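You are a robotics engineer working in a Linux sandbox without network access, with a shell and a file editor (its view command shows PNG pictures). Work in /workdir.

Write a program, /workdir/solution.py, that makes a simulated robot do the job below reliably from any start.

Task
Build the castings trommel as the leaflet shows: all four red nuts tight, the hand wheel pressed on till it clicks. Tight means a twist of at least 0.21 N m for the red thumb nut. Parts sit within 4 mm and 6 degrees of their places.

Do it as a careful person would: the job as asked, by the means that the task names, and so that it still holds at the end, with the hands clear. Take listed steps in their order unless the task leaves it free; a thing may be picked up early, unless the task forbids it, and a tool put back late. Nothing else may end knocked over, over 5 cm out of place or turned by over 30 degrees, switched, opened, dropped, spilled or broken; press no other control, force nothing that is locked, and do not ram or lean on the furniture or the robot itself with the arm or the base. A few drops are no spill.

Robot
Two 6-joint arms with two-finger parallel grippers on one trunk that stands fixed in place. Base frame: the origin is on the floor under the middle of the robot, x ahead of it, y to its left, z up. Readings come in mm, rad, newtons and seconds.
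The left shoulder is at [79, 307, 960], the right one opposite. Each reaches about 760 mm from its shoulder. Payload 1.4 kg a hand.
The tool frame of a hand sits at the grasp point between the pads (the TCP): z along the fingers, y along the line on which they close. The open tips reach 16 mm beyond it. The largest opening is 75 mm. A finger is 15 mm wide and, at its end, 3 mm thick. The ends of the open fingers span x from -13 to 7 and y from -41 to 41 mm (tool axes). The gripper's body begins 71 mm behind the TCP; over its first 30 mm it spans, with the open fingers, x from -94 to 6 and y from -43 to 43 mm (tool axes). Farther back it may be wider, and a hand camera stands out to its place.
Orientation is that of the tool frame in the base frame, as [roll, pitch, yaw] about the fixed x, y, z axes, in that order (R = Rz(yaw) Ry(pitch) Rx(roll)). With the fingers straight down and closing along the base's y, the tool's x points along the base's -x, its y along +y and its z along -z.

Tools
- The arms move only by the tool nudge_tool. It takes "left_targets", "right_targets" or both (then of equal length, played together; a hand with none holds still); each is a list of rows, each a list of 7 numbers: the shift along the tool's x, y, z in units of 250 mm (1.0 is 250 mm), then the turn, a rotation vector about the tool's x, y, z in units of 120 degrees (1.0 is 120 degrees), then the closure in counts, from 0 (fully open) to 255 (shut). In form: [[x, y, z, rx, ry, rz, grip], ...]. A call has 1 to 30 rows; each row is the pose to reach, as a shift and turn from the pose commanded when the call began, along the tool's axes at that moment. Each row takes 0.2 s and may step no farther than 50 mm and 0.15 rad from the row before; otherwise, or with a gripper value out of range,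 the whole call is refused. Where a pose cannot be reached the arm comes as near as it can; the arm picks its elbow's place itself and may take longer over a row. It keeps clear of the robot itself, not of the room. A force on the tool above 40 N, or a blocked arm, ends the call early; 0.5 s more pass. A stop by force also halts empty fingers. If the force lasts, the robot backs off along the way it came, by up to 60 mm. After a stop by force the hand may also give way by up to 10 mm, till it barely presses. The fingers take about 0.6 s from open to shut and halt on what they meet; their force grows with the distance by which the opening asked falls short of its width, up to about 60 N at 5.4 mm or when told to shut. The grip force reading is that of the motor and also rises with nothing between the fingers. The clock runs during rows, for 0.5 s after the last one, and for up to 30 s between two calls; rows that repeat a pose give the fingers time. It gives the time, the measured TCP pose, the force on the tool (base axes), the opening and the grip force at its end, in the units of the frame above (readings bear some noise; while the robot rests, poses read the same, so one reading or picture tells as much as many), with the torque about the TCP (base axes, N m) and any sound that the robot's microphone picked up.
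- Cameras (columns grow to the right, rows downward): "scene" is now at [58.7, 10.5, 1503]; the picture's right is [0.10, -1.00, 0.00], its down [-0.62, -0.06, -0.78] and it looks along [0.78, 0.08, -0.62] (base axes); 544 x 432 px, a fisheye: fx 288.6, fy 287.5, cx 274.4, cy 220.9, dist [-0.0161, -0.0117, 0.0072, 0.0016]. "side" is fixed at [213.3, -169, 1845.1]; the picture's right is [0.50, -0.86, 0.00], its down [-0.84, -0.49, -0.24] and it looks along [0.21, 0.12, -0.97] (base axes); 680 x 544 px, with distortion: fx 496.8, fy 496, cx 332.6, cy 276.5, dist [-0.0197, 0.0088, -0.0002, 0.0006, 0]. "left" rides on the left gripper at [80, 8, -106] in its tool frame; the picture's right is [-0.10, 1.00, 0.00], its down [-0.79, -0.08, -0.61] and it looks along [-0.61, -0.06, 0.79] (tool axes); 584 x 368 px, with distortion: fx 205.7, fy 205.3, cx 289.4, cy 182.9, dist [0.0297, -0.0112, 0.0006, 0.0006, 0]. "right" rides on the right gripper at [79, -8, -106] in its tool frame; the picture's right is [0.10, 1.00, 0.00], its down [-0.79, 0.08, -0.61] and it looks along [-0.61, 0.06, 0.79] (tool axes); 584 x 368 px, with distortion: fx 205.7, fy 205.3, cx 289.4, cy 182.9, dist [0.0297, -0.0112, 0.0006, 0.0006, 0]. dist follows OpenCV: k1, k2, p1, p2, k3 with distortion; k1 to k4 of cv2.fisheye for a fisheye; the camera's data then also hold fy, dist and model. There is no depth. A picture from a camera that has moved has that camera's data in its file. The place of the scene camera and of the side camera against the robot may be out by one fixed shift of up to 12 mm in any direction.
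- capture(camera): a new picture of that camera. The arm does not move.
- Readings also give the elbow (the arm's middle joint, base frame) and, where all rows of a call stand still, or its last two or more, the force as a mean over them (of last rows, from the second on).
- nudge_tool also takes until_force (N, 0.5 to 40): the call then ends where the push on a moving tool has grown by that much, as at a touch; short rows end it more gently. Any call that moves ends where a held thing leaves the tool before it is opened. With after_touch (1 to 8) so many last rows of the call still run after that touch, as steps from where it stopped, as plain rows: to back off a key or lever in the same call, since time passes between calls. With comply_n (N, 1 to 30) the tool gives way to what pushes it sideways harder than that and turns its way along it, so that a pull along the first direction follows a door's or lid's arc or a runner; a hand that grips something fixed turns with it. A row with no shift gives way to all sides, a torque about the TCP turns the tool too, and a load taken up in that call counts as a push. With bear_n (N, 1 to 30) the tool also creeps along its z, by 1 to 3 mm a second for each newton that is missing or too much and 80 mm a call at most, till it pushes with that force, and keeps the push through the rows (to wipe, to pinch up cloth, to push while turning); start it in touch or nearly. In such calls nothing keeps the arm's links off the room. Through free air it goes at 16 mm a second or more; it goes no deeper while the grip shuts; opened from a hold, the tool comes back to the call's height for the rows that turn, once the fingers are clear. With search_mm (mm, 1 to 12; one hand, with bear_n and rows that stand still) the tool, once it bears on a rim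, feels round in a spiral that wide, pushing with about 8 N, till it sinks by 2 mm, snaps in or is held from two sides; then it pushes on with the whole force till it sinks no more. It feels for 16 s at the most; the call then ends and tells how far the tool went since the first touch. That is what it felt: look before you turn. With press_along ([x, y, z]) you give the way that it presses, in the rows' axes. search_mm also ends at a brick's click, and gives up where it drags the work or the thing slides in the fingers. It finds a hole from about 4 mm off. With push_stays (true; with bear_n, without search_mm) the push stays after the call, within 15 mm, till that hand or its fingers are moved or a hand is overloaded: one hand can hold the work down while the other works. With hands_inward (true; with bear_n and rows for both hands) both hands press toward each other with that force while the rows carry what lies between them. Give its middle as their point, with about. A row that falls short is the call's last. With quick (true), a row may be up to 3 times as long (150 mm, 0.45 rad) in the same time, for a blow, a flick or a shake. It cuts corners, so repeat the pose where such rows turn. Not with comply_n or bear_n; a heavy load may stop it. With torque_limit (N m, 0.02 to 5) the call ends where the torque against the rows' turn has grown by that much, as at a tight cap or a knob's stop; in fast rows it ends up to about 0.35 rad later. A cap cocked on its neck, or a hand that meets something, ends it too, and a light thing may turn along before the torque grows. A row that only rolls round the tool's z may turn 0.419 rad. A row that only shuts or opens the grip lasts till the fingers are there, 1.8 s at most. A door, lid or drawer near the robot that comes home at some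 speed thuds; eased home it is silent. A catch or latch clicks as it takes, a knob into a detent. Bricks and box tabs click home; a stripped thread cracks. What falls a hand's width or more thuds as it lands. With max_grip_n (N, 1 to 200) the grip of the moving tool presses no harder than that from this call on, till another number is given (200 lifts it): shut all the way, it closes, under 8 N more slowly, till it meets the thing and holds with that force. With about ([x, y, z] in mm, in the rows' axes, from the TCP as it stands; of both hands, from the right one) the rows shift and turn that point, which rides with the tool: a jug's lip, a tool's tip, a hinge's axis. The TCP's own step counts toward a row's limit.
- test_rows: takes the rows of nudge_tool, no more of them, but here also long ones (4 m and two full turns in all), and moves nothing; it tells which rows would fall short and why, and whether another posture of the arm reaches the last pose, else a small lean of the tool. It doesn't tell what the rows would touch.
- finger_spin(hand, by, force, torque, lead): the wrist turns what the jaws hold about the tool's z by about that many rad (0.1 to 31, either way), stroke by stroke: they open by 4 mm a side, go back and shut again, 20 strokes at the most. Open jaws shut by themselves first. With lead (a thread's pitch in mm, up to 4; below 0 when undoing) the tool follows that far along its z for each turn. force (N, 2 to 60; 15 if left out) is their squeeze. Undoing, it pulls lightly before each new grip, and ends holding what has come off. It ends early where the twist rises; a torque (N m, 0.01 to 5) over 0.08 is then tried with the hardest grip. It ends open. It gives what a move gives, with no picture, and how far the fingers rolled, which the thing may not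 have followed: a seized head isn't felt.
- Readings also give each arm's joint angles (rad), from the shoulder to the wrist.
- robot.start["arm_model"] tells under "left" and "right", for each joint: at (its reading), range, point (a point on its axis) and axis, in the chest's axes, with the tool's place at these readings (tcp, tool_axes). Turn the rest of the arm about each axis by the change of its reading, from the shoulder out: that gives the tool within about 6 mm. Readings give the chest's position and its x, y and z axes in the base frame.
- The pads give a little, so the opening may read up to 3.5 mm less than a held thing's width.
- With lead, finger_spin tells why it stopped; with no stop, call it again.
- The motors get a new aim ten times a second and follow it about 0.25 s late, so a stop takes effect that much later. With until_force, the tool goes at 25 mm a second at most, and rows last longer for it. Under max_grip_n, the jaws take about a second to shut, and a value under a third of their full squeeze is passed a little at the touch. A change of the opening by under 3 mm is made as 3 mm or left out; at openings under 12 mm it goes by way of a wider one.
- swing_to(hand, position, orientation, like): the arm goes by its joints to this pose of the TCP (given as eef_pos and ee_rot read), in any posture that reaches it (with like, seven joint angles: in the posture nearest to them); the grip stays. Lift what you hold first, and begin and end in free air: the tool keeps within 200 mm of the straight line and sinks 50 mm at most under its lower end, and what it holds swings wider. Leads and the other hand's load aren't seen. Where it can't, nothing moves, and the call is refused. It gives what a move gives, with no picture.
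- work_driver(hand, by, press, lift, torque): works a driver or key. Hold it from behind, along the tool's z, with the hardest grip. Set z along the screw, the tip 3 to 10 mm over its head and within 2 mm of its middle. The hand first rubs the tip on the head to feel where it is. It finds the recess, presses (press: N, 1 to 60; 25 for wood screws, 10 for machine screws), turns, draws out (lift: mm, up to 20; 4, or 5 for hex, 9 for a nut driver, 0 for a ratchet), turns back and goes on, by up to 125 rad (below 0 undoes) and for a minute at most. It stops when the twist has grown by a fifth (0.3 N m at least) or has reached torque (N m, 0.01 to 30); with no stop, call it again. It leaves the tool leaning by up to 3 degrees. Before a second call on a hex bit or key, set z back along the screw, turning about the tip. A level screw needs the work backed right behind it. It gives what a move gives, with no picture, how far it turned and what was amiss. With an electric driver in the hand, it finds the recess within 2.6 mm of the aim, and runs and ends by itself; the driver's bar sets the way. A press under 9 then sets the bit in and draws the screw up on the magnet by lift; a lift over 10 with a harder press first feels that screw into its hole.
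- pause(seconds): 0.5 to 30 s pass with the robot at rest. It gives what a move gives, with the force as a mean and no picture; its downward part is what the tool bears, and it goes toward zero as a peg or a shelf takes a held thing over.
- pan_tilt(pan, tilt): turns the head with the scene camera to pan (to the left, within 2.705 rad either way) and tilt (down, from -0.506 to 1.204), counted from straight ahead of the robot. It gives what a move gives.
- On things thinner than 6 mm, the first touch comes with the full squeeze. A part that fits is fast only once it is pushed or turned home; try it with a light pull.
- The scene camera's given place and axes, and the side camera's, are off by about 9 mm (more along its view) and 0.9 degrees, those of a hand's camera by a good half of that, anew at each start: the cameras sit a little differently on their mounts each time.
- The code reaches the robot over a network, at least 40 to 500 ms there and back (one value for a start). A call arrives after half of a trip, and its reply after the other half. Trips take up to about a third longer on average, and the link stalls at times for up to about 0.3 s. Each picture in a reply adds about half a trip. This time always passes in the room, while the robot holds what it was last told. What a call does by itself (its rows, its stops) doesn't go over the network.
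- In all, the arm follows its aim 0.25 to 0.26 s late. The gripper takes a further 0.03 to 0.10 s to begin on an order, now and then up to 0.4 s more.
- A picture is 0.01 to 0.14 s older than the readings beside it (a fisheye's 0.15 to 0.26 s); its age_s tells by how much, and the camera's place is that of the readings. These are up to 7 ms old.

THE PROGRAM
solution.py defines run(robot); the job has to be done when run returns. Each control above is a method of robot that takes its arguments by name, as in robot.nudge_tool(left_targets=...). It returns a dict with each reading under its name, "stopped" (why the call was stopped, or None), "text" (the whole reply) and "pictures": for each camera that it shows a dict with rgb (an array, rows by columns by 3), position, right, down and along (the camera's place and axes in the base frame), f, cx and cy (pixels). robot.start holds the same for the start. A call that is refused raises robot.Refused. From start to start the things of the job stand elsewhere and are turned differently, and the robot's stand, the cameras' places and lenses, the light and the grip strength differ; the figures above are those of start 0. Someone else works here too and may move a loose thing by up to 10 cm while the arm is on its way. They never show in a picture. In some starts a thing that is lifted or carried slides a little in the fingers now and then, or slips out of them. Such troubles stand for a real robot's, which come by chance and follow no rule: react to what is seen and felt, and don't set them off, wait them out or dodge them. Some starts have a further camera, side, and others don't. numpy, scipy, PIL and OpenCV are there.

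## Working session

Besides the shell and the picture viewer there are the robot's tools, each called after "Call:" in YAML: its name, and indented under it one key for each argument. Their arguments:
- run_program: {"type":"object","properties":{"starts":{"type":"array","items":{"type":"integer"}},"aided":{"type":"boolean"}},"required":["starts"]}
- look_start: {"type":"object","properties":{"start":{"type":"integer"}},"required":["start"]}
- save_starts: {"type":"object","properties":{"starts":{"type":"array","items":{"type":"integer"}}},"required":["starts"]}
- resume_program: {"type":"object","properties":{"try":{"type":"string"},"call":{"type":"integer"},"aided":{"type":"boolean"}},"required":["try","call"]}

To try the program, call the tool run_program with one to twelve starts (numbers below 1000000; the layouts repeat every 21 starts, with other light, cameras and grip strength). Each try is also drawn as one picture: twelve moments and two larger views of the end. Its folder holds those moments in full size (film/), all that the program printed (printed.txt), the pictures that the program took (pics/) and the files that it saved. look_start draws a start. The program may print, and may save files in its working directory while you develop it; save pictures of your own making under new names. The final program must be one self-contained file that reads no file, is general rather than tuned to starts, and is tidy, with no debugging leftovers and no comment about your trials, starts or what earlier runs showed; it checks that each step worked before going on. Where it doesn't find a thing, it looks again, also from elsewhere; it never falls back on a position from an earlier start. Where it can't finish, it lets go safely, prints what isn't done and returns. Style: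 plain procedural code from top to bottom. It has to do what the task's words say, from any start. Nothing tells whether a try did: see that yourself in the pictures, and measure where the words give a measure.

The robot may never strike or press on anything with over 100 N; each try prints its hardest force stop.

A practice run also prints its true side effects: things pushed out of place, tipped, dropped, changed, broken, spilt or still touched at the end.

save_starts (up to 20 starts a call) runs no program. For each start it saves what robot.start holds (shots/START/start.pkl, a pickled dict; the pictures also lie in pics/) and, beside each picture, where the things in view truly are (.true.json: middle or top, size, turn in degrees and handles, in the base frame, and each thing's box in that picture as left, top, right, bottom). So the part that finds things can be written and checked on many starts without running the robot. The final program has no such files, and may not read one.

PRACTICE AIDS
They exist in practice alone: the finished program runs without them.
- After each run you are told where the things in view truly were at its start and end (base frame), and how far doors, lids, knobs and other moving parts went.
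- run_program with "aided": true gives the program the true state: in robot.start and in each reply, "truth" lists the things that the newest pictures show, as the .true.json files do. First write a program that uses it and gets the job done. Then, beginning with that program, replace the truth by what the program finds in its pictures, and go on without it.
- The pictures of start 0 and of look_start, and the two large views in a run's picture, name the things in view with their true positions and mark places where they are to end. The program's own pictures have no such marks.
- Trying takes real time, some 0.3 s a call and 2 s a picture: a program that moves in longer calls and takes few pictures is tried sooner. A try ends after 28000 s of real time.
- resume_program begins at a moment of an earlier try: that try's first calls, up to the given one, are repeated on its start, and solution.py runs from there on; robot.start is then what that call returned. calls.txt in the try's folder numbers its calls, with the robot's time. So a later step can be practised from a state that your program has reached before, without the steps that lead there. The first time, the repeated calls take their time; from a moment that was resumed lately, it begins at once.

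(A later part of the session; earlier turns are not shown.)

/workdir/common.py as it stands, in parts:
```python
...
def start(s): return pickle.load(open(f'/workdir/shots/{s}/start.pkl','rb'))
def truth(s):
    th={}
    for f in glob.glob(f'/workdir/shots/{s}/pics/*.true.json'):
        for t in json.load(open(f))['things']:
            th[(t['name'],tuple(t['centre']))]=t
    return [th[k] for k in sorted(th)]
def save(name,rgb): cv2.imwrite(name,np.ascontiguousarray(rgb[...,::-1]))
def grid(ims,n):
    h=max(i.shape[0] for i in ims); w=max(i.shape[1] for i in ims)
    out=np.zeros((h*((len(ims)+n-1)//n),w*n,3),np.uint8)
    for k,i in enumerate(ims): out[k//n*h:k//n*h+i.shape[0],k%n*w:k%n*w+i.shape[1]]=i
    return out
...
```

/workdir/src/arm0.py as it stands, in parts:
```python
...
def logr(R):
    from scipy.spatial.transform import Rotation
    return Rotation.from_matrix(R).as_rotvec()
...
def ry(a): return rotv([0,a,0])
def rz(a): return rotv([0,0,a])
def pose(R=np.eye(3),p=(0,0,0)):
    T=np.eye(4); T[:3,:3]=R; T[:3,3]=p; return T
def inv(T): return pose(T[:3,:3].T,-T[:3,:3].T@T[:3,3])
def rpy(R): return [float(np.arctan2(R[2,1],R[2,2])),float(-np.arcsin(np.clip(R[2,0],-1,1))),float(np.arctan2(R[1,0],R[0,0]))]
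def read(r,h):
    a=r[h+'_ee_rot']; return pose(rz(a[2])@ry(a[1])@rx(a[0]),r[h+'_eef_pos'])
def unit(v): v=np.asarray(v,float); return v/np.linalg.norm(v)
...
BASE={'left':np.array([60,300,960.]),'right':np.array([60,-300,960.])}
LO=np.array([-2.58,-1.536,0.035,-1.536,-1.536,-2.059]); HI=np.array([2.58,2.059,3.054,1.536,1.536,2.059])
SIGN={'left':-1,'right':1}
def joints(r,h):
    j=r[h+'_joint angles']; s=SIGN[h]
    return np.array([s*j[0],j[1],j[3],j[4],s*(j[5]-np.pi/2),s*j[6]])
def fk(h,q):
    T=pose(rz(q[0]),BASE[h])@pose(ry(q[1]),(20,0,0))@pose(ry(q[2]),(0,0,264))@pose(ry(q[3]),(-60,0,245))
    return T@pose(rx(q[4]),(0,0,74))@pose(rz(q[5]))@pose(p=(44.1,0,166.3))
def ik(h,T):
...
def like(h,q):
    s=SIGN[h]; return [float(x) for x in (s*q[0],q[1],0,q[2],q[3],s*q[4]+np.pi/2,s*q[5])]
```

Call:
run_program:
  starts: [12]
  aided: true

```text
start 12: the program ran to its end; ended at 43 s after 56 calls; force stops 0; side effects: none; picture: runs/003_start12/film.png
truly, at the start (base frame, mm): trommel bed plate middle [439.0, 70.0, 810.0], turned -91.0 degrees; roller stand middle [250.0, 236.0, 775.0], turned -158.0 degrees; white brush post middle [409.0, -133.0, 796.0], turned -89.0 degrees; roller stand middle [310.0, 329.0, 775.0], turned -90.0 degrees; white brush post middle [410.0, -183.0, 796.0], turned -89.0 degrees; yellow roller middle [421.0, 270.0, 769.0], turned -90.0 degrees; yellow roller middle [421.0, 332.0, 769.0], turned -90.0 degrees; yellow roller middle [487.0, 270.0, 769.0], turned -90.0 degrees; yellow roller middle [487.0, 332.0, 769.0], turned -90.0 degrees; black catch pan middle [254.0, -389.0, 765.0], turned -21.0 degrees; orange catch pan middle [305.0, -270.0, 765.0], turned -89.0 degrees; white catch pan middle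 [430.0, -392.0, 765.0], turned -116.0 degrees; mesh brush middle [554.0, -229.0, 757.0], turned -89.0 degrees; mesh drum middle [532.0, 546.0, 849.0], turned -84.0 degrees; feed hopper middle [343.0, 488.0, 814.0], turned -141.0 degrees; red thumb nut middle [490.0, -282.0, 757.0], turned -42.0 degrees
truly, at the end (base frame, mm): trommel bed plate middle [439.0, 70.0, 810.0], turned -91.0 degrees; roller stand middle [250.0, 236.0, 775.0], turned -158.0 degrees; white brush post middle [409.0, -133.0, 796.0], turned -89.0 degrees; roller stand middle [310.0, 329.0, 775.0], turned -90.0 degrees; white brush post middle [410.0, -183.0, 796.0], turned -89.0 degrees; yellow roller middle [421.0, 270.0, 769.0], turned -90.0 degrees; yellow roller middle [421.0, 332.0, 769.0], turned -90.0 degrees; yellow roller middle [487.0, 270.0, 769.0], turned -90.0 degrees; yellow roller middle [487.0, 332.0, 769.0], turned -90.0 degrees; black catch pan middle [254.0, -389.0, 765.0], turned -21.0 degrees; orange catch pan middle [305.0, -270.0, 765.0], turned -89.0 degrees; white catch pan middle [430.0, -392.0, 765.0], turned -116.0 degrees; mesh brush middle [554.0, -229.0, 757.0], turned -89.0 degrees; mesh drum middle [532.0, 546.0, 849.0], turned -84.0 degrees; feed hopper middle [343.0, 488.0, 814.0], turned -141.0 degrees; red thumb nut middle [490.0, -282.0, 757.0], turned -42.0 degrees
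e ['left']
capture real 0.68 t None None ['left']
swing_to real 1.56 t 13.0 None []
  dq [ 0.001 -0.009 -0.004  0.029 -0.001  0.02 ] dp [1.937 0.261 2.967] [-4.0, -0.9, 2.9]
pause real 0.95 t 14.2 None []
capture real 1.79 t None None ['left']
capture real 0.86 t None None ['left']
swing_to real 1.35 t 16.4 None []
  dq [ 0.001  0.01  -0.003  0.004  0.002 -0.001] dp [-0.5    0.011 -4.077] [10.4, -3.0, -0.6]
pause real 0.64 t 17.6 None []
capture real 0.95 t None None ['left']
capture real 0.76 t None None ['left']
swing_to real 0.84 t 19.5 None []
  dq [-0.002 -0.005  0.006 -0.007 -0.007  0.004] dp [0.548 0.099 0.689] [-13.7, 6.0, -4.6]
pause real 1.49 t 20.7 None []
capture real 0.83 t None None ['left']
capture real 0.82 t None None ['left']
swing_to real 1.02 t 22.7 None []
  dq [ 0.004 -0.019  0.001 -0.004  0.005 -0.002] dp [-1.9  1.9  8.7] [2.6, 0.9, 1.5]
swing_to real 0.88 t 23.9 None []
  dq [ 0.002  0.003  0.005 -0.008 -0.002 -0.003] dp [ 1.5  0.7 -1.9] [-4.3, -1.9, -3.8]
swing_to real 0.94 t 25.1 None []
  dq [-0.002 -0.001  0.002  0.001 -0.004  0.003] dp [-0.6  0.  -0.7] [5.8, 2.6, 6.0]
swing_to real 2.13 t 26.6 None []
  dq [-0.001  0.013 -0.017  0.017 -0.004 -0.005] dp [-0.293 -1.124 -4.837] [-12.6, -6.0, -2.3]
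pause real 0.95 t 27.8 None []
capture real 1.04 t None None ['right']
capture real 0.86 t None None ['right']
refused it found no way there; nothing moved
pause real 0.96 t 29.9 None []
capture real 0.91 t None None ['right']
capture real 0.79 t None None ['right']
swing_to real 1.68 t 31.5 None []
  dq [-0.003 -0.011  0.007 -0.012  0.    -0.001] dp [ 2.43  -1.212  5.295] [10.8, 5.8, 2.3]
pause real 1.03 t 32.7 None []
capture real 1.03 t None None ['right']
capture real 0.77 t None None ['right']
swing_to real 1.62 t 35.0 None []
  dq [ 0.001  0.02  -0.012 -0.023  0.006  0.028] dp [ 0.663  1.29  -4.608] [6.1, -0.4, -2.0]
pause real 0.75 t 36.3 None []
capture real 2.23 t None None ['right']
capture real 0.92 t None None ['right']
swing_to real 0.96 t 38.0 None []
  dq [ 0.012  0.007 -0.002  0.012 -0.007 -0.009] dp [-4.596  5.252 -4.589] [11.0, 3.6, -3.0]
pause real 0.84 t 39.2 None []
capture real 1.27 t None None ['right']
capture real 1.10 t None None ['right']
swing_to real 1.04 t 41.1 None []
  dq [ 0.001 -0.007  0.008 -0.009 -0.008  0.002] dp [-1.611  0.618  2.696] [-9.4, -4.4, 0.7]
pause real 0.72 t 42.3 None []
capture real 1.63 t None None ['right']
capture real 0.88 t None None ['right']
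capture real 1.20 t None None ['side']
```

```bash
cd /workdir; ls runs/003_start12 runs/003_start12/pics | head -50 | tr '\n' ' '; head -c 9000 runs/003_start12/printed.txt | cut -c1-420 | head -60; head -5 runs/003_start12/calls.txt; python3 -c "
from common import *
L=pickle.load(open('runs/003_start12/log.pkl','rb'))
ims=[r['pictures'][k['camera']]['rgb'][::-1,::-1] for n,k,r in L if n=='capture' and k['camera'] in ('left','right')][::2]
save('tmp/a.png',grid(ims,3))
"
```

```text
runs/003_start12: calls.txt film film.png log.pkl pics printed.txt solution.py  runs/003_start12/pics: 000_left.json 000_left.png 000_right.json 000_right.png 000_scene.json 000_scene.png 000_side.json 000_side.png 004_scene.json 004_scene.png 007_left.json 007_left.png 008_left.json 008_left.png 011_left.json 011_left.png 012_left.json 012_left.png 016_left.json 016_left.png 017_left.json 017_left.png 021_left.json 021_left.png 022_left.json 022_left.png 025_left.json 025_left.png 026_left.json 026_left.png 030_left.json 030_left.png 031_left.json 031_left.png 038_right.json 038_right.png 039_right.json 039_right.png 042_right.json 042_right.png /workdir/runs/003_start12 ['.link', 'solution.py', 'printed.txt', 'pics'] ['Refused', 'start']
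[{'name': 'trommel bed plate', 'centre': [439.0, 70.0, 810.0], 'size': [304.0, 184.0, 140.0], 'yaw': -91.0, 'tilt': 0, 'foot_top_z': [740.0, 880.0]}, {'name': 'roller stand', 'centre': [250.0, 236.0, 775.0], 'size': [30.0, 116.0, 53.0], 'yaw': -158.0, 'tilt': 8, 'foot_top_z': [740.0, 810.0]}, {'name': 'white brush post', 'centre': [409.0, -133.0, 796.0], 'size': [18.0, 18.0, 94.0], 'yaw': -89.0, 'tilt': 0, 'foot_top_
nudge_tool real 0.80 t 1.2 None []
t: 1.2
left_eef_pos: [318.4, 114.0, 1023.6]
left_ee_rot: [-3.119, 0.026, -3.138]
left_force: [-9.1, 4.9, -6.2]
left_ft_torque: [-0.18, -0.23, 0.08]
left_width: 75.0
left_grasp_force: 0.0
left_joint angles: [0.548, 0.309, 0.0, 1.288, 1.51, 1.566, 0.552]
left_elbow: [145.9, 247.9, 1211.3]
left hand out of reach, approached as far as the arm can: row 3 (row 3: joint 4 at its end (1 is at the shoulder); short by 12.0 mm and 0.0 rad)
right_eef_pos: [288.3, -168.5, 1005.1]
right_ee_rot: [3.133, 0.002, 3.141]
right_force: [0.6, 0.0, -0.5]
right_ft_torque: [0.0, -0.01, -0.04]
right_width: 75.0
right_grasp_force: 0.2
right_joint angles: [0.445, 0.113, 0.0, 1.606, 1.417, 1.564, 0.447]
right_elbow: [105.2, -278.9, 1221.9]
left joints allow a turn about the tool's z of: [2.793, -1.396]
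chest position: [0.1, -0.1, 960.0]
chest axes: [[1.0, 0.0, 0.0], [0.0, 1.0, 0.0], [0.0, 0.0, 1.0]]
head pan, tilt: [0.232, 1.021]
test_rows real 0.28 t None None []
left hand would fall short: row 1 (row 1: joint 4 at its end (1 is at the shoulder); short by 491.0 mm and 0.0 rad; no clear posture reaches the last pose from here)
pan_tilt real 0.99 t 2.8 None []
capture real 1.79 t None None ['scene']
taken
refused it found no way there; nothing moved
pause real 0.80 t 4.5 None []
capture real 0.99 t None None ['left']
capture real 0.98 t None None ['left']
swing_to real 1.10 t 6.5 None []
  dq [ 0.004 -0.018  0.018 -0.022  0.004  0.005] dp [0.968 1.263 7.319] [6.3, -1.3, 1.3]
pause real 0.79 t 7.7 None []
capture real 0.97 t None None ['left']
capture real 0.75 t None None ['left']
swing_to real 1.49 t 9.5 None []
  dq [-0.001  0.019 -0.028  0.023  0.001  0.   ] dp [ 1.078 -0.141 -2.859] [-0.2, -0.7, 0.5]
pause real 0.93 t 10.8 None []
capture real 1.00 t None None ['left']
capture real 0.68 t None None ['left']
swing_to real 1.56 t 13.0 None []
  dq [ 0.001 -0.009 -0.004  0.029 -0.001  0.02 ] dp [1.937 0.261 2.967] [-4.0, -0.9, 2.9]
pause real 0.95 t 14.2 None []
capture real 1.79 t None None ['left']
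capture real 0.86 t None None ['left']
swing_to real 1.35 t 16.4 None []
  dq [ 0.001  0.01  -0.003  0.004  0.002 -0.001] dp [-0.5    0.011 -4.077] [10.4, -3.0, -0.6]
pause real 0.64 t 17.6 None []
capture real 0.95 t None None ['left']
capture real 0.76 t None None ['left']
swing_to real 0.84 t 19.5 None []
  dq [-0.002 -0.005  0.006 -0.007 -0.007  0.004] dp [0.548 0.099 0.689] [-13.7, 6.0, -4.6]
pause real 1.49 t 20.7 None []
capture real 0.83 t None None ['left']
capture real 0.82 t None None ['left']
swing_to real 1.02 t 22.7 None []
1 1.2 s nudge_tool
2 1.4 s test_rows
3 2.8 s pan_tilt
4 3.0 s capture
5 4.5 s pause
```

View /workdir/tmp/a.png

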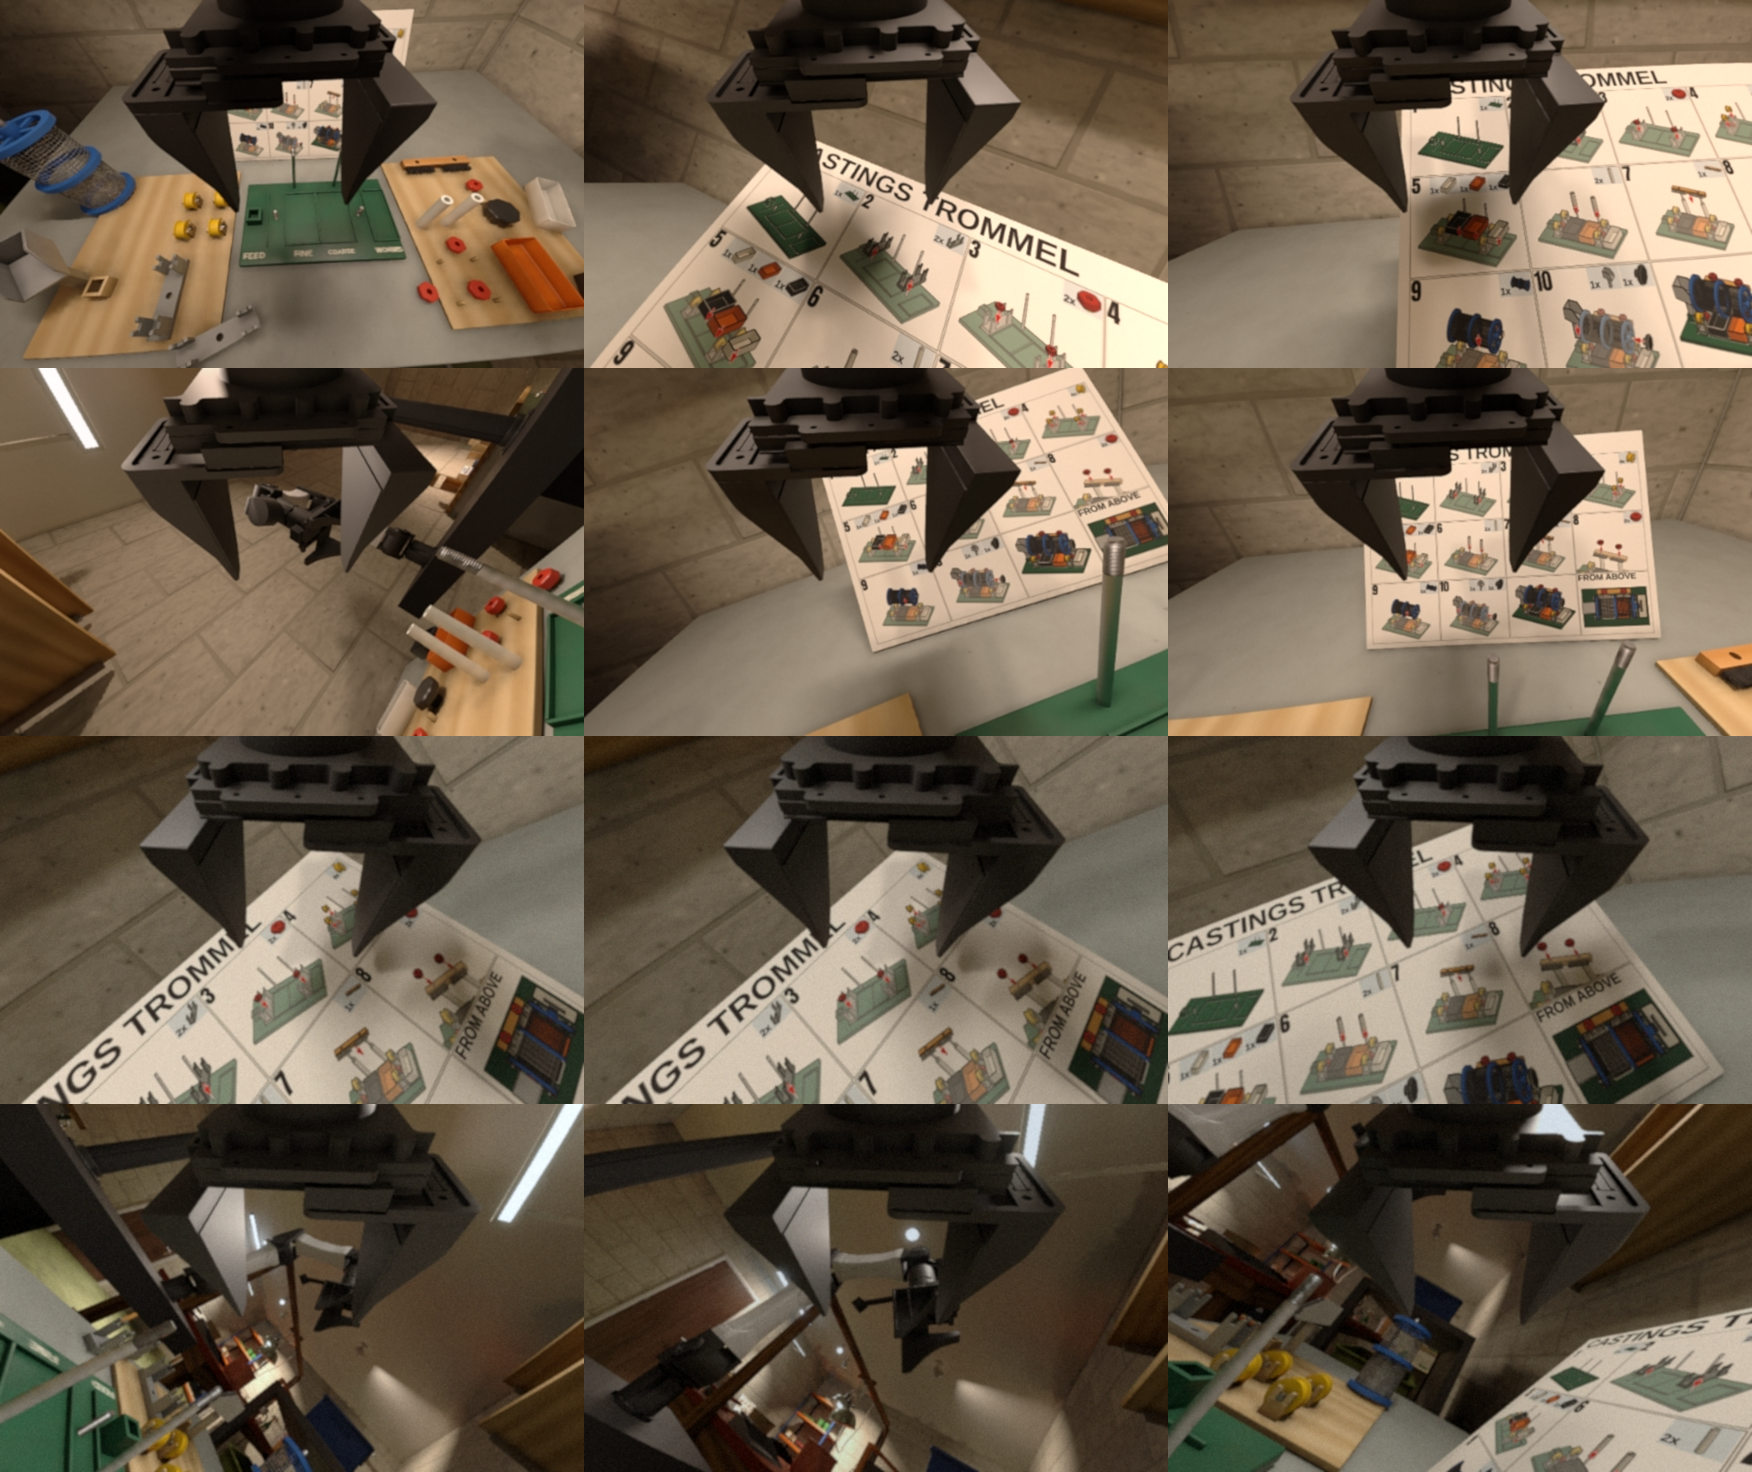

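```bash
cd /workdir; python3 -c "
from common import *
L=pickle.load(open('runs/003_start12/log.pkl','rb'))
r=L[6][2]; print(r.keys(), r.get('truth',[None])[:2]); print(L[0][2].keys()); print(L[1][2].keys())
for s in range(40):
    st=start(s); o=[]
    for h in ('left','right','scene'):
        g=st['pictures'][h]['rgb'].astype(np.float32).mean(2)
        n=np.median(np.abs(g-cv2.GaussianBlur(g,(0,0),1.5)))
        gm=lambda g: np.hypot(cv2.Sobel(g,-1,1,0),cv2.Sobel(g,-1,0,1))
        a=gm(g);b=gm(cv2.GaussianBlur(g,(0,0),1.5)); sh=np.percentile(a,99.5)/np.percentile(b,99.5)
        o+=['%s m%d n%.2f s%.2f'%(h[0],g.mean(),n,sh)]
    print(s,' | '.join(o),end='   ||   ' if s%2==0 else '\n')
"
```

```text
dict_keys(['stopped', 'text', 'taken', 'truth', 'pictures']) [{'name': 'trommel bed plate', 'centre': [439.0, 70.0, 810.0], 'size': [304.0, 184.0, 140.0], 'yaw': -91.0, 'tilt': 0, 'foot_top_z': [740.0, 880.0]}, {'name': 'roller stand', 'centre': [250.0, 236.0, 775.0], 'size': [30.0, 116.0, 53.0], 'yaw': -158.0, 'tilt': 8, 'foot_top_z': [740.0, 810.0]}]
dict_keys(['stopped', 'text', 't', 'left_eef_pos', 'left_ee_rot', 'left_force', 'left_ft_torque', 'left_width', 'left_grasp_force', 'left_joint angles', 'left_elbow', 'left hand out of reach, approached as far as the arm can', 'right_eef_pos', 'right_ee_rot', 'right_force', 'right_ft_torque', 'right_width', 'right_grasp_force', 'right_joint angles', 'right_elbow', "left joints allow a turn about the tool's z of", 'chest position', 'chest axes', 'head pan, tilt', 'truth', 'pictures'])
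dict_keys(['stopped', 'text', 'left hand would fall short', 'truth', 'pictures'])
0 l m66 n1.60 s1.69 | r m111 n0.99 s1.50 | s m116 n1.87 s1.97   ||   1 l m64 n1.33 s1.51 | r m77 n1.21 s1.87 | s m100 n1.22 s1.85
2 l m98 n1.16 s1.87 | r m91 n0.98 s2.11 | s m112 n1.78 s1.85   ||   3 l m77 n0.74 s1.56 | r m90 n0.71 s1.49 | s m101 n1.79 s1.73
4 l m59 n1.80 s2.10 | r m86 n1.28 s1.91 | s m94 n1.47 s1.82   ||   5 l m79 n1.81 s2.10 | r m87 n0.93 s2.03 | s m112 n1.37 s1.84
6 l m74 n0.74 s1.77 | r m91 n0.81 s1.73 | s m115 n1.51 s1.98   ||   7 l m106 n2.08 s1.54 | r m108 n2.07 s1.70 | s m103 n1.06 s1.89
8 l m84 n0.89 s1.86 | r m99 n1.90 s1.46 | s m106 n2.14 s1.90   ||   9 l m59 n0.73 s1.90 | r m93 n1.41 s2.06 | s m95 n1.04 s1.74
10 l m62 n0.92 s1.80 | r m93 n2.06 s1.90 | s m105 n1.26 s1.96   ||   11 l m76 n1.35 s1.96 | r m106 n1.54 s1.83 | s m100 n2.10 s1.81
12 l m106 n0.85 s1.61 | r m80 n1.50 s1.54 | s m92 n1.14 s1.78   ||   13 l m96 n1.59 s1.96 | r m74 n1.19 s2.05 | s m84 n1.14 s2.00
14 l m59 n1.38 s1.88 | r m91 n1.05 s1.82 | s m105 n1.36 s1.93   ||   15 l m67 n0.78 s1.68 | r m86 n1.19 s2.11 | s m91 n1.15 s1.93
16 l m94 n1.25 s1.92 | r m83 n1.04 s1.93 | s m112 n2.11 s1.73   ||   17 l m114 n1.58 s1.87 | r m107 n1.21 s1.78 | s m101 n1.01 s1.76
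18 l m96 n1.04 s1.76 | r m81 n1.84 s1.80 | s m105 n1.67 s1.80   ||   19 l m124 n1.39 s1.52 | r m106 n1.49 s1.57 | s m115 n1.37 s1.74
20 l m93 n1.32 s1.96 | r m99 n0.75 s1.45 | s m103 n1.25 s2.02   ||   21 l m70 n1.50 s1.49 | r m113 n0.95 s1.62 | s m109 n1.30 s2.03
22 l m62 n1.23 s1.74 | r m92 n1.33 s1.87 | s m108 n2.01 s1.89   ||   23 l m100 n1.24 s1.59 | r m117 n1.87 s1.59 | s m105 n1.08 s1.88
24 l m108 n1.66 s1.61 | r m93 n1.32 s1.82 | s m104 n1.46 s1.76   ||   25 l m84 n1.96 s1.80 | r m98 n1.12 s2.00 | s m105 n1.23 s1.84
26 l m113 n0.90 s1.64 | r m98 n1.91 s1.78 | s m117 n1.37 s1.90   ||   27 l m76 n1.02 s1.69 | r m86 n1.28 s1.57 | s m107 n1.48 s1.93
28 l m85 n1.68 s1.95 | r m103 n1.10 s1.99 | s m115 n1.43 s1.95   ||   29 l m87 n1.71 s1.78 | r m87 n0.96 s1.86 | s m91 n1.49 s1.93
30 l m89 n2.05 s1.80 | r m104 n1.66 s2.00 | s m108 n2.03 s2.06   ||   31 l m86 n1.33 s1.93 | r m90 n1.44 s1.99 | s m92 n1.30 s1.90
32 l m105 n1.13 s1.62 | r m110 n0.96 s2.00 | s m102 n2.04 s1.87   ||   33 l m105 n1.01 s1.86 | r m87 n0.84 s2.16 | s m101 n1.31 s2.03
34 l m81 n1.50 s1.70 | r m96 n1.17 s2.04 | s m94 n1.46 s2.03   ||   35 l m67 n1.54 s1.70 | r m108 n1.54 s1.87 | s m108 n1.13 s1.75
36 l m81 n1.37 s1.91 | r m108 n0.85 s1.93 | s m123 n1.97 s2.01   ||   37 l m74 n0.70 s1.79 | r m99 n1.29 s1.70 | s m109 n1.71 s1.84
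38 l m104 n0.94 s1.70 | r m110 n0.89 s2.07 | s m108 n2.06 s1.89   ||   39 l m89 n1.34 s1.87 | r m90 n0.96 s1.76 | s m83 n1.11 s1.90
```

```bash
cd /workdir; cat > src/ex.py <<'EOF'
from scipy.optimize import minimize
CAM=pose(np.array([[0,1,0],[-.79,0,-.61],[-.61,0,.79]]).T,(80,0,-106))
HP=[[0,s*39,12,8] for s in(1,-1)]+[[-8,s*42,-15,16] for s in(1,-1)]+[[-22,s*45,-45,28] for s in(1,-1)]+[[x,s*32,-88,26] for x in (-75,-12) for s in(1,-1)]+[[85,0,-112,24],[50,0,-120,14],[15,0,-125,14],[-44,0,-130,36],[-44,0,-170,40]]
HP=np.array(HP,float)
LOG=[]; CMD={}; OBS=[]; S={}
def call(name,**k):
    r=getattr(S['robot'],name)(**k); LOG.append((name,k,r,{h:T.copy() for h,T in CMD.items()},S.get('tag')))
    if r.get('stopped'): print(name,'stopped',r['stopped'])
    if 't' in r: S['r']=r
    return r
def obstacles(truth,extra=()):
    OBS.clear()
    for t in list(truth)+list(extra): OBS.append((np.array(t['centre']),rz(np.radians(t['yaw'])),np.array(t['size'])/2+(12 if t['tilt'] and 'drum' in t['name'] else 0)))
def clearance(T):
    W=HP[:,:3]@T[:3,:3].T+T[:3,3]
    d=W[:,2]-772
    for c,R,s in OBS:
        e=np.abs((W-c)@R)-s; d=np.minimum(d,np.linalg.norm(np.maximum(e,0),axis=1)+np.minimum(e.max(1),0))
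    if 'leaf' in S: d=np.minimum(d,np.maximum(np.maximum((W-S['leaf'][0])@S['leaf'][1],np.abs(W[:,1]-S['leaf'][0][1])-220),W[:,2]-1045))
    return d-HP[:,3]
def rows_to(h,Ts,grip):
    T0=CMD[h]; out=[]
    for T in Ts:
        D=inv(T0)@T; out.append([*(D[:3,3]/250).tolist(),*(logr(D[:3,:3])/np.radians(120)).tolist(),grip])
    return out
def play(h,Ts,grip=0,**k):
    for i in range(0,len(Ts),30):
        rows=rows_to(h,Ts[i:i+30],grip); CMD[h]=Ts[i:i+30][-1]; r=call('nudge_tool',**{h+'_targets':rows},**k)
    return r
def jpath(h,qs):
    Ts=[]
    for a,b in zip(qs,qs[1:]):
        for n in range(1,80):
            P=[fk(h,a+(b-a)*i/n) for i in range(n+1)]
            if all(np.linalg.norm(A[:3,3]-B[:3,3])<48 and np.linalg.norm(logr(A[:3,:3].T@B[:3,:3]))<0.145 for A,B in zip(P,P[1:])): break
        Ts+=P[1:]
    return Ts
def goto(h,q,grip=0):
    q0=ik(h,CMD[h]); q=np.array(q); best=None
    for up in (0,0.15,0.3,0.5,0.7):
        d=np.array([0,-up,up*0.25,up*0.4,0,0])
        Ts=jpath(h,[q0,np.clip(q0+d,LO+.02,HI-.02),np.clip(q+d,LO+.02,HI-.02),q] if up else [q0,q])
        c=min(clearance(T).min() for T in Ts)
        if best is None or c>best[0]: best=(c,Ts)
        if c>=min(25,clearance(CMD[h]).min(),clearance(Ts[-1]).min())-1: break
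    return play(h,best[1]+best[1][-1:],grip)
def swing(h,T):
    CMD[h]=T; return call('swing_to',hand=h,position=T[:3,3].tolist(),orientation=rpy(T[:3,:3]),like=like(h,ik(h,T)))
def plan_view(h,P,dirn,dist,margin=25,row=-0.4):
    P=np.array(P,float); dirn=unit(dirn); rng=np.random.default_rng(0)
    def cost(q):
        T=fk(h,q); C=T@CAM; d=(P-C[:3,3]); l=C[:3,:3].T@unit(d)
        return 0.01*(np.linalg.norm(d)-dist)**2+1000*(1-unit(d)@dirn)+3000*(1-l@unit([0,row,1]))+(np.maximum(0,margin-clearance(T))**2).sum()*3+10*q[4]**2
    a=np.arctan2(P[1]-BASE[h][1],P[0]-60)
    return min((minimize(cost,np.array([a,0.3,1.5,1.0,0,g]),bounds=list(zip(LO+[0,1,.6,.1,.5,.1],HI-[0,.1,.5,.05,.5,.1]))) for g in (-1.5,0,1.5)),key=lambda r:r.fun)
def begin(robot):
    S['robot']=robot; S['r']=robot.start
    for h in SIGN: swing(h,fk(h,joints(robot.start,h)+[0,-0.05,0,-0.1,0,0]))
EOF
cat > tmp/t.py <<'EOF'
import sys; sys.path.insert(0,'/workdir')
from common import *
exec(open('src/arm0.py').read()+open('src/ex.py').read())
extra=[dict(centre=[405,-290,770],yaw=0,tilt=0,size=[60,60,50])]
obstacles(truth(33),extra); S['leaf']=(np.array([600,65,742.]),np.array([-0.865,0.029,0.502]))
BL,BR,TL,TR=np.array([[606.473,277.098,742.],[592.449,-146.482,742.],[761.119,271.941,1020],[741.731,-134.186,1020]])
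V=[]
def add(tag,h,P,az,el,dist,**k):
    az,el=np.radians([az,el]); r=plan_view(h,P,[np.cos(az)*np.cos(el),np.sin(az)*np.cos(el),-np.sin(el)],dist,**k)
    T=fk(h,r.x); d=np.array(P)-(T@CAM)[:3,3]
    print(tag,h,'cost %.0f dist %.0f az %.0f el %.0f clear %.0f'%(r.fun,np.linalg.norm(d),np.degrees(np.arctan2(d[1],d[0])),-np.degrees(np.arcsin(unit(d)[2])),clearance(T).min()),end=' | ')
    V.append((tag,h,np.round(r.x,3).tolist()))
leaf=lambda u,v:(BL*(1-u)+BR*u)*(1-v)+(TL*(1-u)+TR*u)*v
for az,el,d in ((0,80,270),(-60,50,260),(30,50,260),(-20,35,240)): add('bed','left',(439,70,750),az,el,d)
for az,el,d in ((0,85,150),(60,40,110),(-20,30,110)): add('sock','left',(439,170,755),az,el,d)
for az,el,d in ((0,85,150),(80,40,110),(-80,40,110),(0,40,120)): add('stand','left',(310,329,775),az,el,d)
for az,el,d in ((0,85,150),(80,35,90),(-80,35,90),(0,35,90)): add('roller','left',(440,310,770),az,el,d)
for az,el,d in ((0,85,150),(100,30,130),(-30,35,130),(35,25,130)): add('hopper','left',(343,488,830),az,el,d)
for az,el,d in ((30,75,200),(80,30,190),(-10,35,190)): add('drum','left',(532,546,880),az,el,d)
add('drum','left',(532,556,940),40,35,100)
for u,v in ((0.15,0.15),(0.4,0.15),(0.125,0.44)): add('leaf','left',leaf(u,v),0,35,110,margin=18)
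V.append(('park','left',[0.3,-0.3,1.5,1.0,0,0]))
for az,el,d in ((0,80,270),(60,50,260),(-30,50,260),(20,35,240)): add('bed','right',(439,70,750),az,el,d)
for u,v in ((0.625,0.15),(0.875,0.15),(0.625,0.44),(0.875,0.72)): add('leaf','right',leaf(u,v),0,35,100,margin=18)
for az,el,d in ((0,85,150),(0,35,100),(-70,40,100)): add('brush','right',(554,-229,757),az,el,d)
for az,el,d in ((0,85,150),(-40,25,90),(70,25,90)): add('wheel','right',(405,-290,765),az,el,d)
for az,el,d in ((0,85,150),(0,30,130)): add('post','right',(410,-160,800),az,el,d)
for az,el,d in ((0,85,140),(-60,35,80)): add('nut','right',(290,-150,757),az,el,d)
for az,el,d in ((0,85,150),(70,40,120),(0,40,120)): add('pans','right',(290,-320,765),az,el,d)
for az,el,d in ((0,85,150),(70,40,110)): add('white','right',(430,-392,765),az,el,d)
open('solution.py','w').write(open('src/arm0.py').read()+open('src/ex.py').read()+f'''
def run(robot):
  try:
    obstacles(robot.start['truth'],{extra}); S['leaf']=(np.array([600,65,742.]),np.array([-0.865,0.029,0.502]))
    begin(robot)
    goto('right',[-0.5,-0.3,1.5,1.0,0,0])
    for tag,h,q in {V}:
        S['tag']=tag; goto(h,q); call('capture',camera=h)
    S['tag']='hand'
    goto('right',plan_view('right',(380,20,1080),(0.2,1,-0.1),220).x)
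    for g,w in ((0,0),(1.2,0),(-0.8,255),(0.8,255)):
        goto('left',ik('left',pose(rz(-0.7)@ry(2.6)@rz(g),(400,0,1030))),w); call('capture',camera='right'); call('capture',camera='left')
  finally:
    pickle.dump(LOG,open('log.pkl','wb'))
''')
EOF
python3 tmp/t.py
```

```text
bed left cost 13 dist 295 az 6 el 79 clear 25 | bed left cost 26 dist 299 az -60 el 53 clear 25 | bed left cost 27 dist 299 az 30 el 54 clear 25 | bed left cost 57 dist 298 az -21 el 42 clear 25 | sock left cost 193 dist 282 az 4 el 80 clear 25 | sock left cost 342 dist 273 az 60 el 51 clear 25 | sock left cost 321 dist 260 az -21 el 41 clear 24 | stand left cost 15 dist 179 az -0 el 84 clear 25 | stand left cost 42 dist 158 az 79 el 40 clear 25 | stand left cost 66 dist 178 az -78 el 47 clear 25 | stand left cost 29 dist 155 az -5 el 46 clear 25 | roller left cost 12 dist 174 az -1 el 83 clear 25 | roller left cost 164 dist 192 az 80 el 54 clear 25 | roller left cost 44 dist 142 az -79 el 33 clear 25 | roller left cost 39 dist 143 az 3 el 33 clear 25 | hopper left cost 7 dist 150 az 3 el 85 clear 25 | hopper left cost 41 dist 174 az 99 el 31 clear 25 | hopper left cost 39 dist 175 az -29 el 36 clear 25 | hopper left cost 44 dist 173 az 39 el 31 clear 25 | drum left cost 40 dist 251 az 29 el 72 clear 25 | drum left cost 51 dist 216 az 78 el 40 clear 25 | drum left cost 37 dist 242 az -11 el 37 clear 25 | drum left cost 40 dist 148 az 40 el 33 clear 25 | leaf left cost 81 dist 179 az 0 el 48 clear 18 | leaf left cost 82 dist 180 az -0 el 48 clear 18 | leaf left cost 27 dist 153 az 4 el 34 clear 18 | bed right cost 15 dist 299 az -9 el 80 clear 25 | bed right cost 25 dist 299 az 60 el 53 clear 25 | bed right cost 23 dist 285 az -26 el 52 clear 25 | bed right cost 58 dist 298 az 21 el 42 clear 25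 | leaf right cost 97 dist 180 az 0 el 48 clear 18 | leaf right cost 70 dist 168 az 12 el 33 clear 18 | leaf right cost 41 dist 157 az -3 el 32 clear 18 | leaf right cost 35 dist 146 az 5 el 35 clear 18 | brush right cost 18 dist 182 az -28 el 85 clear 25 | brush right cost 30 dist 140 az 5 el 35 clear 25 | brush right cost 45 dist 137 az -63 el 43 clear 25 | wheel right cost 15 dist 177 az -10 el 85 clear 25 | wheel right cost 49 dist 113 az -44 el 32 clear 25 | wheel right cost 54 dist 133 az 71 el 26 clear 25 | post right cost 7 dist 149 az 9 el 85 clear 25 | post right cost 16 dist 124 az 1 el 31 clear 25 | nut right cost 27 dist 184 az 33 el 88 clear 25 | nut right cost 51 dist 132 az -59 el 34 clear 25 | pans right cost 13 dist 177 az -0 el 84 clear 25 | pans right cost 18 dist 148 az 69 el 40 clear 25 | pans right cost 46 dist 155 az 4 el 53 clear 25 | white right cost 14 dist 177 az -4 el 83 clear 25 | white right cost 28 dist 146 az 70 el 39 clear 25 | 
```

Call:
run_program:
  starts: [33]
  aided: true

```text
start 33: the program ran to its end; ended at 224 s after 121 calls; force stops 1, the hardest at 40 N; side effects: none; picture: runs/004_start33/film.png
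truly, at the start (base frame, mm): trommel bed plate middle [439.0, 70.0, 810.0], turned -91.0 degrees; roller stand middle [250.0, 236.0, 775.0], turned -158.0 degrees; white brush post middle [409.0, -133.0, 796.0], turned -89.0 degrees; roller stand middle [310.0, 329.0, 775.0], turned -90.0 degrees; white brush post middle [410.0, -183.0, 796.0], turned -89.0 degrees; yellow roller middle [421.0, 270.0, 769.0], turned -90.0 degrees; yellow roller middle [421.0, 332.0, 769.0], turned -90.0 degrees; yellow roller middle [487.0, 270.0, 769.0], turned -90.0 degrees; yellow roller middle [487.0, 332.0, 769.0], turned -90.0 degrees; black catch pan middle [254.0, -389.0, 765.0], turned -21.0 degrees; orange catch pan middle [305.0, -270.0, 765.0], turned -89.0 degrees; white catch pan middle [430.0, -392.0, 765.0], turned -116.0 degrees; mesh brush middle [554.0, -229.0, 757.0], turned -89.0 degrees; mesh drum middle [532.0, 546.0, 849.0], turned -84.0 degrees; feed hopper middle [343.0, 488.0, 814.0], turned -141.0 degrees; red thumb nut middle [490.0, -282.0, 757.0], turned -42.0 degrees
truly, at the end (base frame, mm): trommel bed plate middle [439.0, 70.0, 810.0], turned -91.0 degrees; roller stand middle [250.0, 236.0, 775.0], turned -158.0 degrees; white brush post middle [409.0, -133.0, 796.0], turned -89.0 degrees; roller stand middle [310.0, 329.0, 775.0], turned -90.0 degrees; white brush post middle [410.0, -183.0, 796.0], turned -89.0 degrees; yellow roller middle [421.0, 270.0, 769.0], turned -90.0 degrees; yellow roller middle [421.0, 332.0, 769.0], turned -90.0 degrees; yellow roller middle [487.0, 270.0, 769.0], turned -90.0 degrees; yellow roller middle [487.0, 332.0, 769.0], turned -90.0 degrees; black catch pan middle [254.0, -389.0, 765.0], turned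 -21.0 degrees; orange catch pan middle [305.0, -270.0, 765.0], turned -89.0 degrees; white catch pan middle [430.0, -392.0, 765.0], turned -116.0 degrees; mesh brush middle [554.0, -229.0, 757.0], turned -89.0 degrees; mesh drum middle [532.0, 546.0, 849.0], turned -84.0 degrees; feed hopper middle [343.0, 488.0, 814.0], turned -141.0 degrees; red thumb nut middle [490.0, -282.0, 757.0], turned -42.0 degrees
nudge_tool stopped stopped in row 9 (left hand): the force on the tool passed its limit at 40 N (the readings are from after the stop); the commanded pose is now the measured one
```

```bash
cd /workdir; cat >> common.py <<'EOF'
def pics(run):
    L=pickle.load(open(glob.glob(f'/workdir/runs/{run}_*')[0]+'/log.pkl','rb')); out=[]; last=None
    for e in L:
        n,k,r=e[:3]
        if 't' in r: last=r
        if n=='capture':
            c=dict(r['pictures'][k['camera']]); c.update(name=k['camera'],tag=e[4] if len(e)>4 else None,r=last,truth=r.get('truth'),cmd=e[3] if len(e)>3 else None); out.append(c)
    return out
def label(im,t):
    im=np.ascontiguousarray(im); cv2.putText(im,str(t),(3,16),0,0.55,(255,255,0),2); return im
EOF
python3 -c "
from common import *
L=pickle.load(open('runs/004_start33/log.pkl','rb'))
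for i,e in enumerate(L):
    if e[2].get('stopped'): print(i,e[4],e[2]['left_eef_pos'],e[2]['left_joint angles'],e[2]['left_force'])
P=pics('004')
ims=[label(c['rgb'][::-1,::-1][110:,110:480],f'{i} {c[\"tag\"]}') for i,c in enumerate(P)]
save('tmp/a.png',grid(ims[:25],5));save('tmp/b.png',grid(ims[25:50],5))
"
```

```text
109 hand [297.9, 753.0, 975.9] [-1.239, 0.6, 0.0, 1.173, 0.946, 1.358, 1.353] [1.1, 4.6, 1.1]
```

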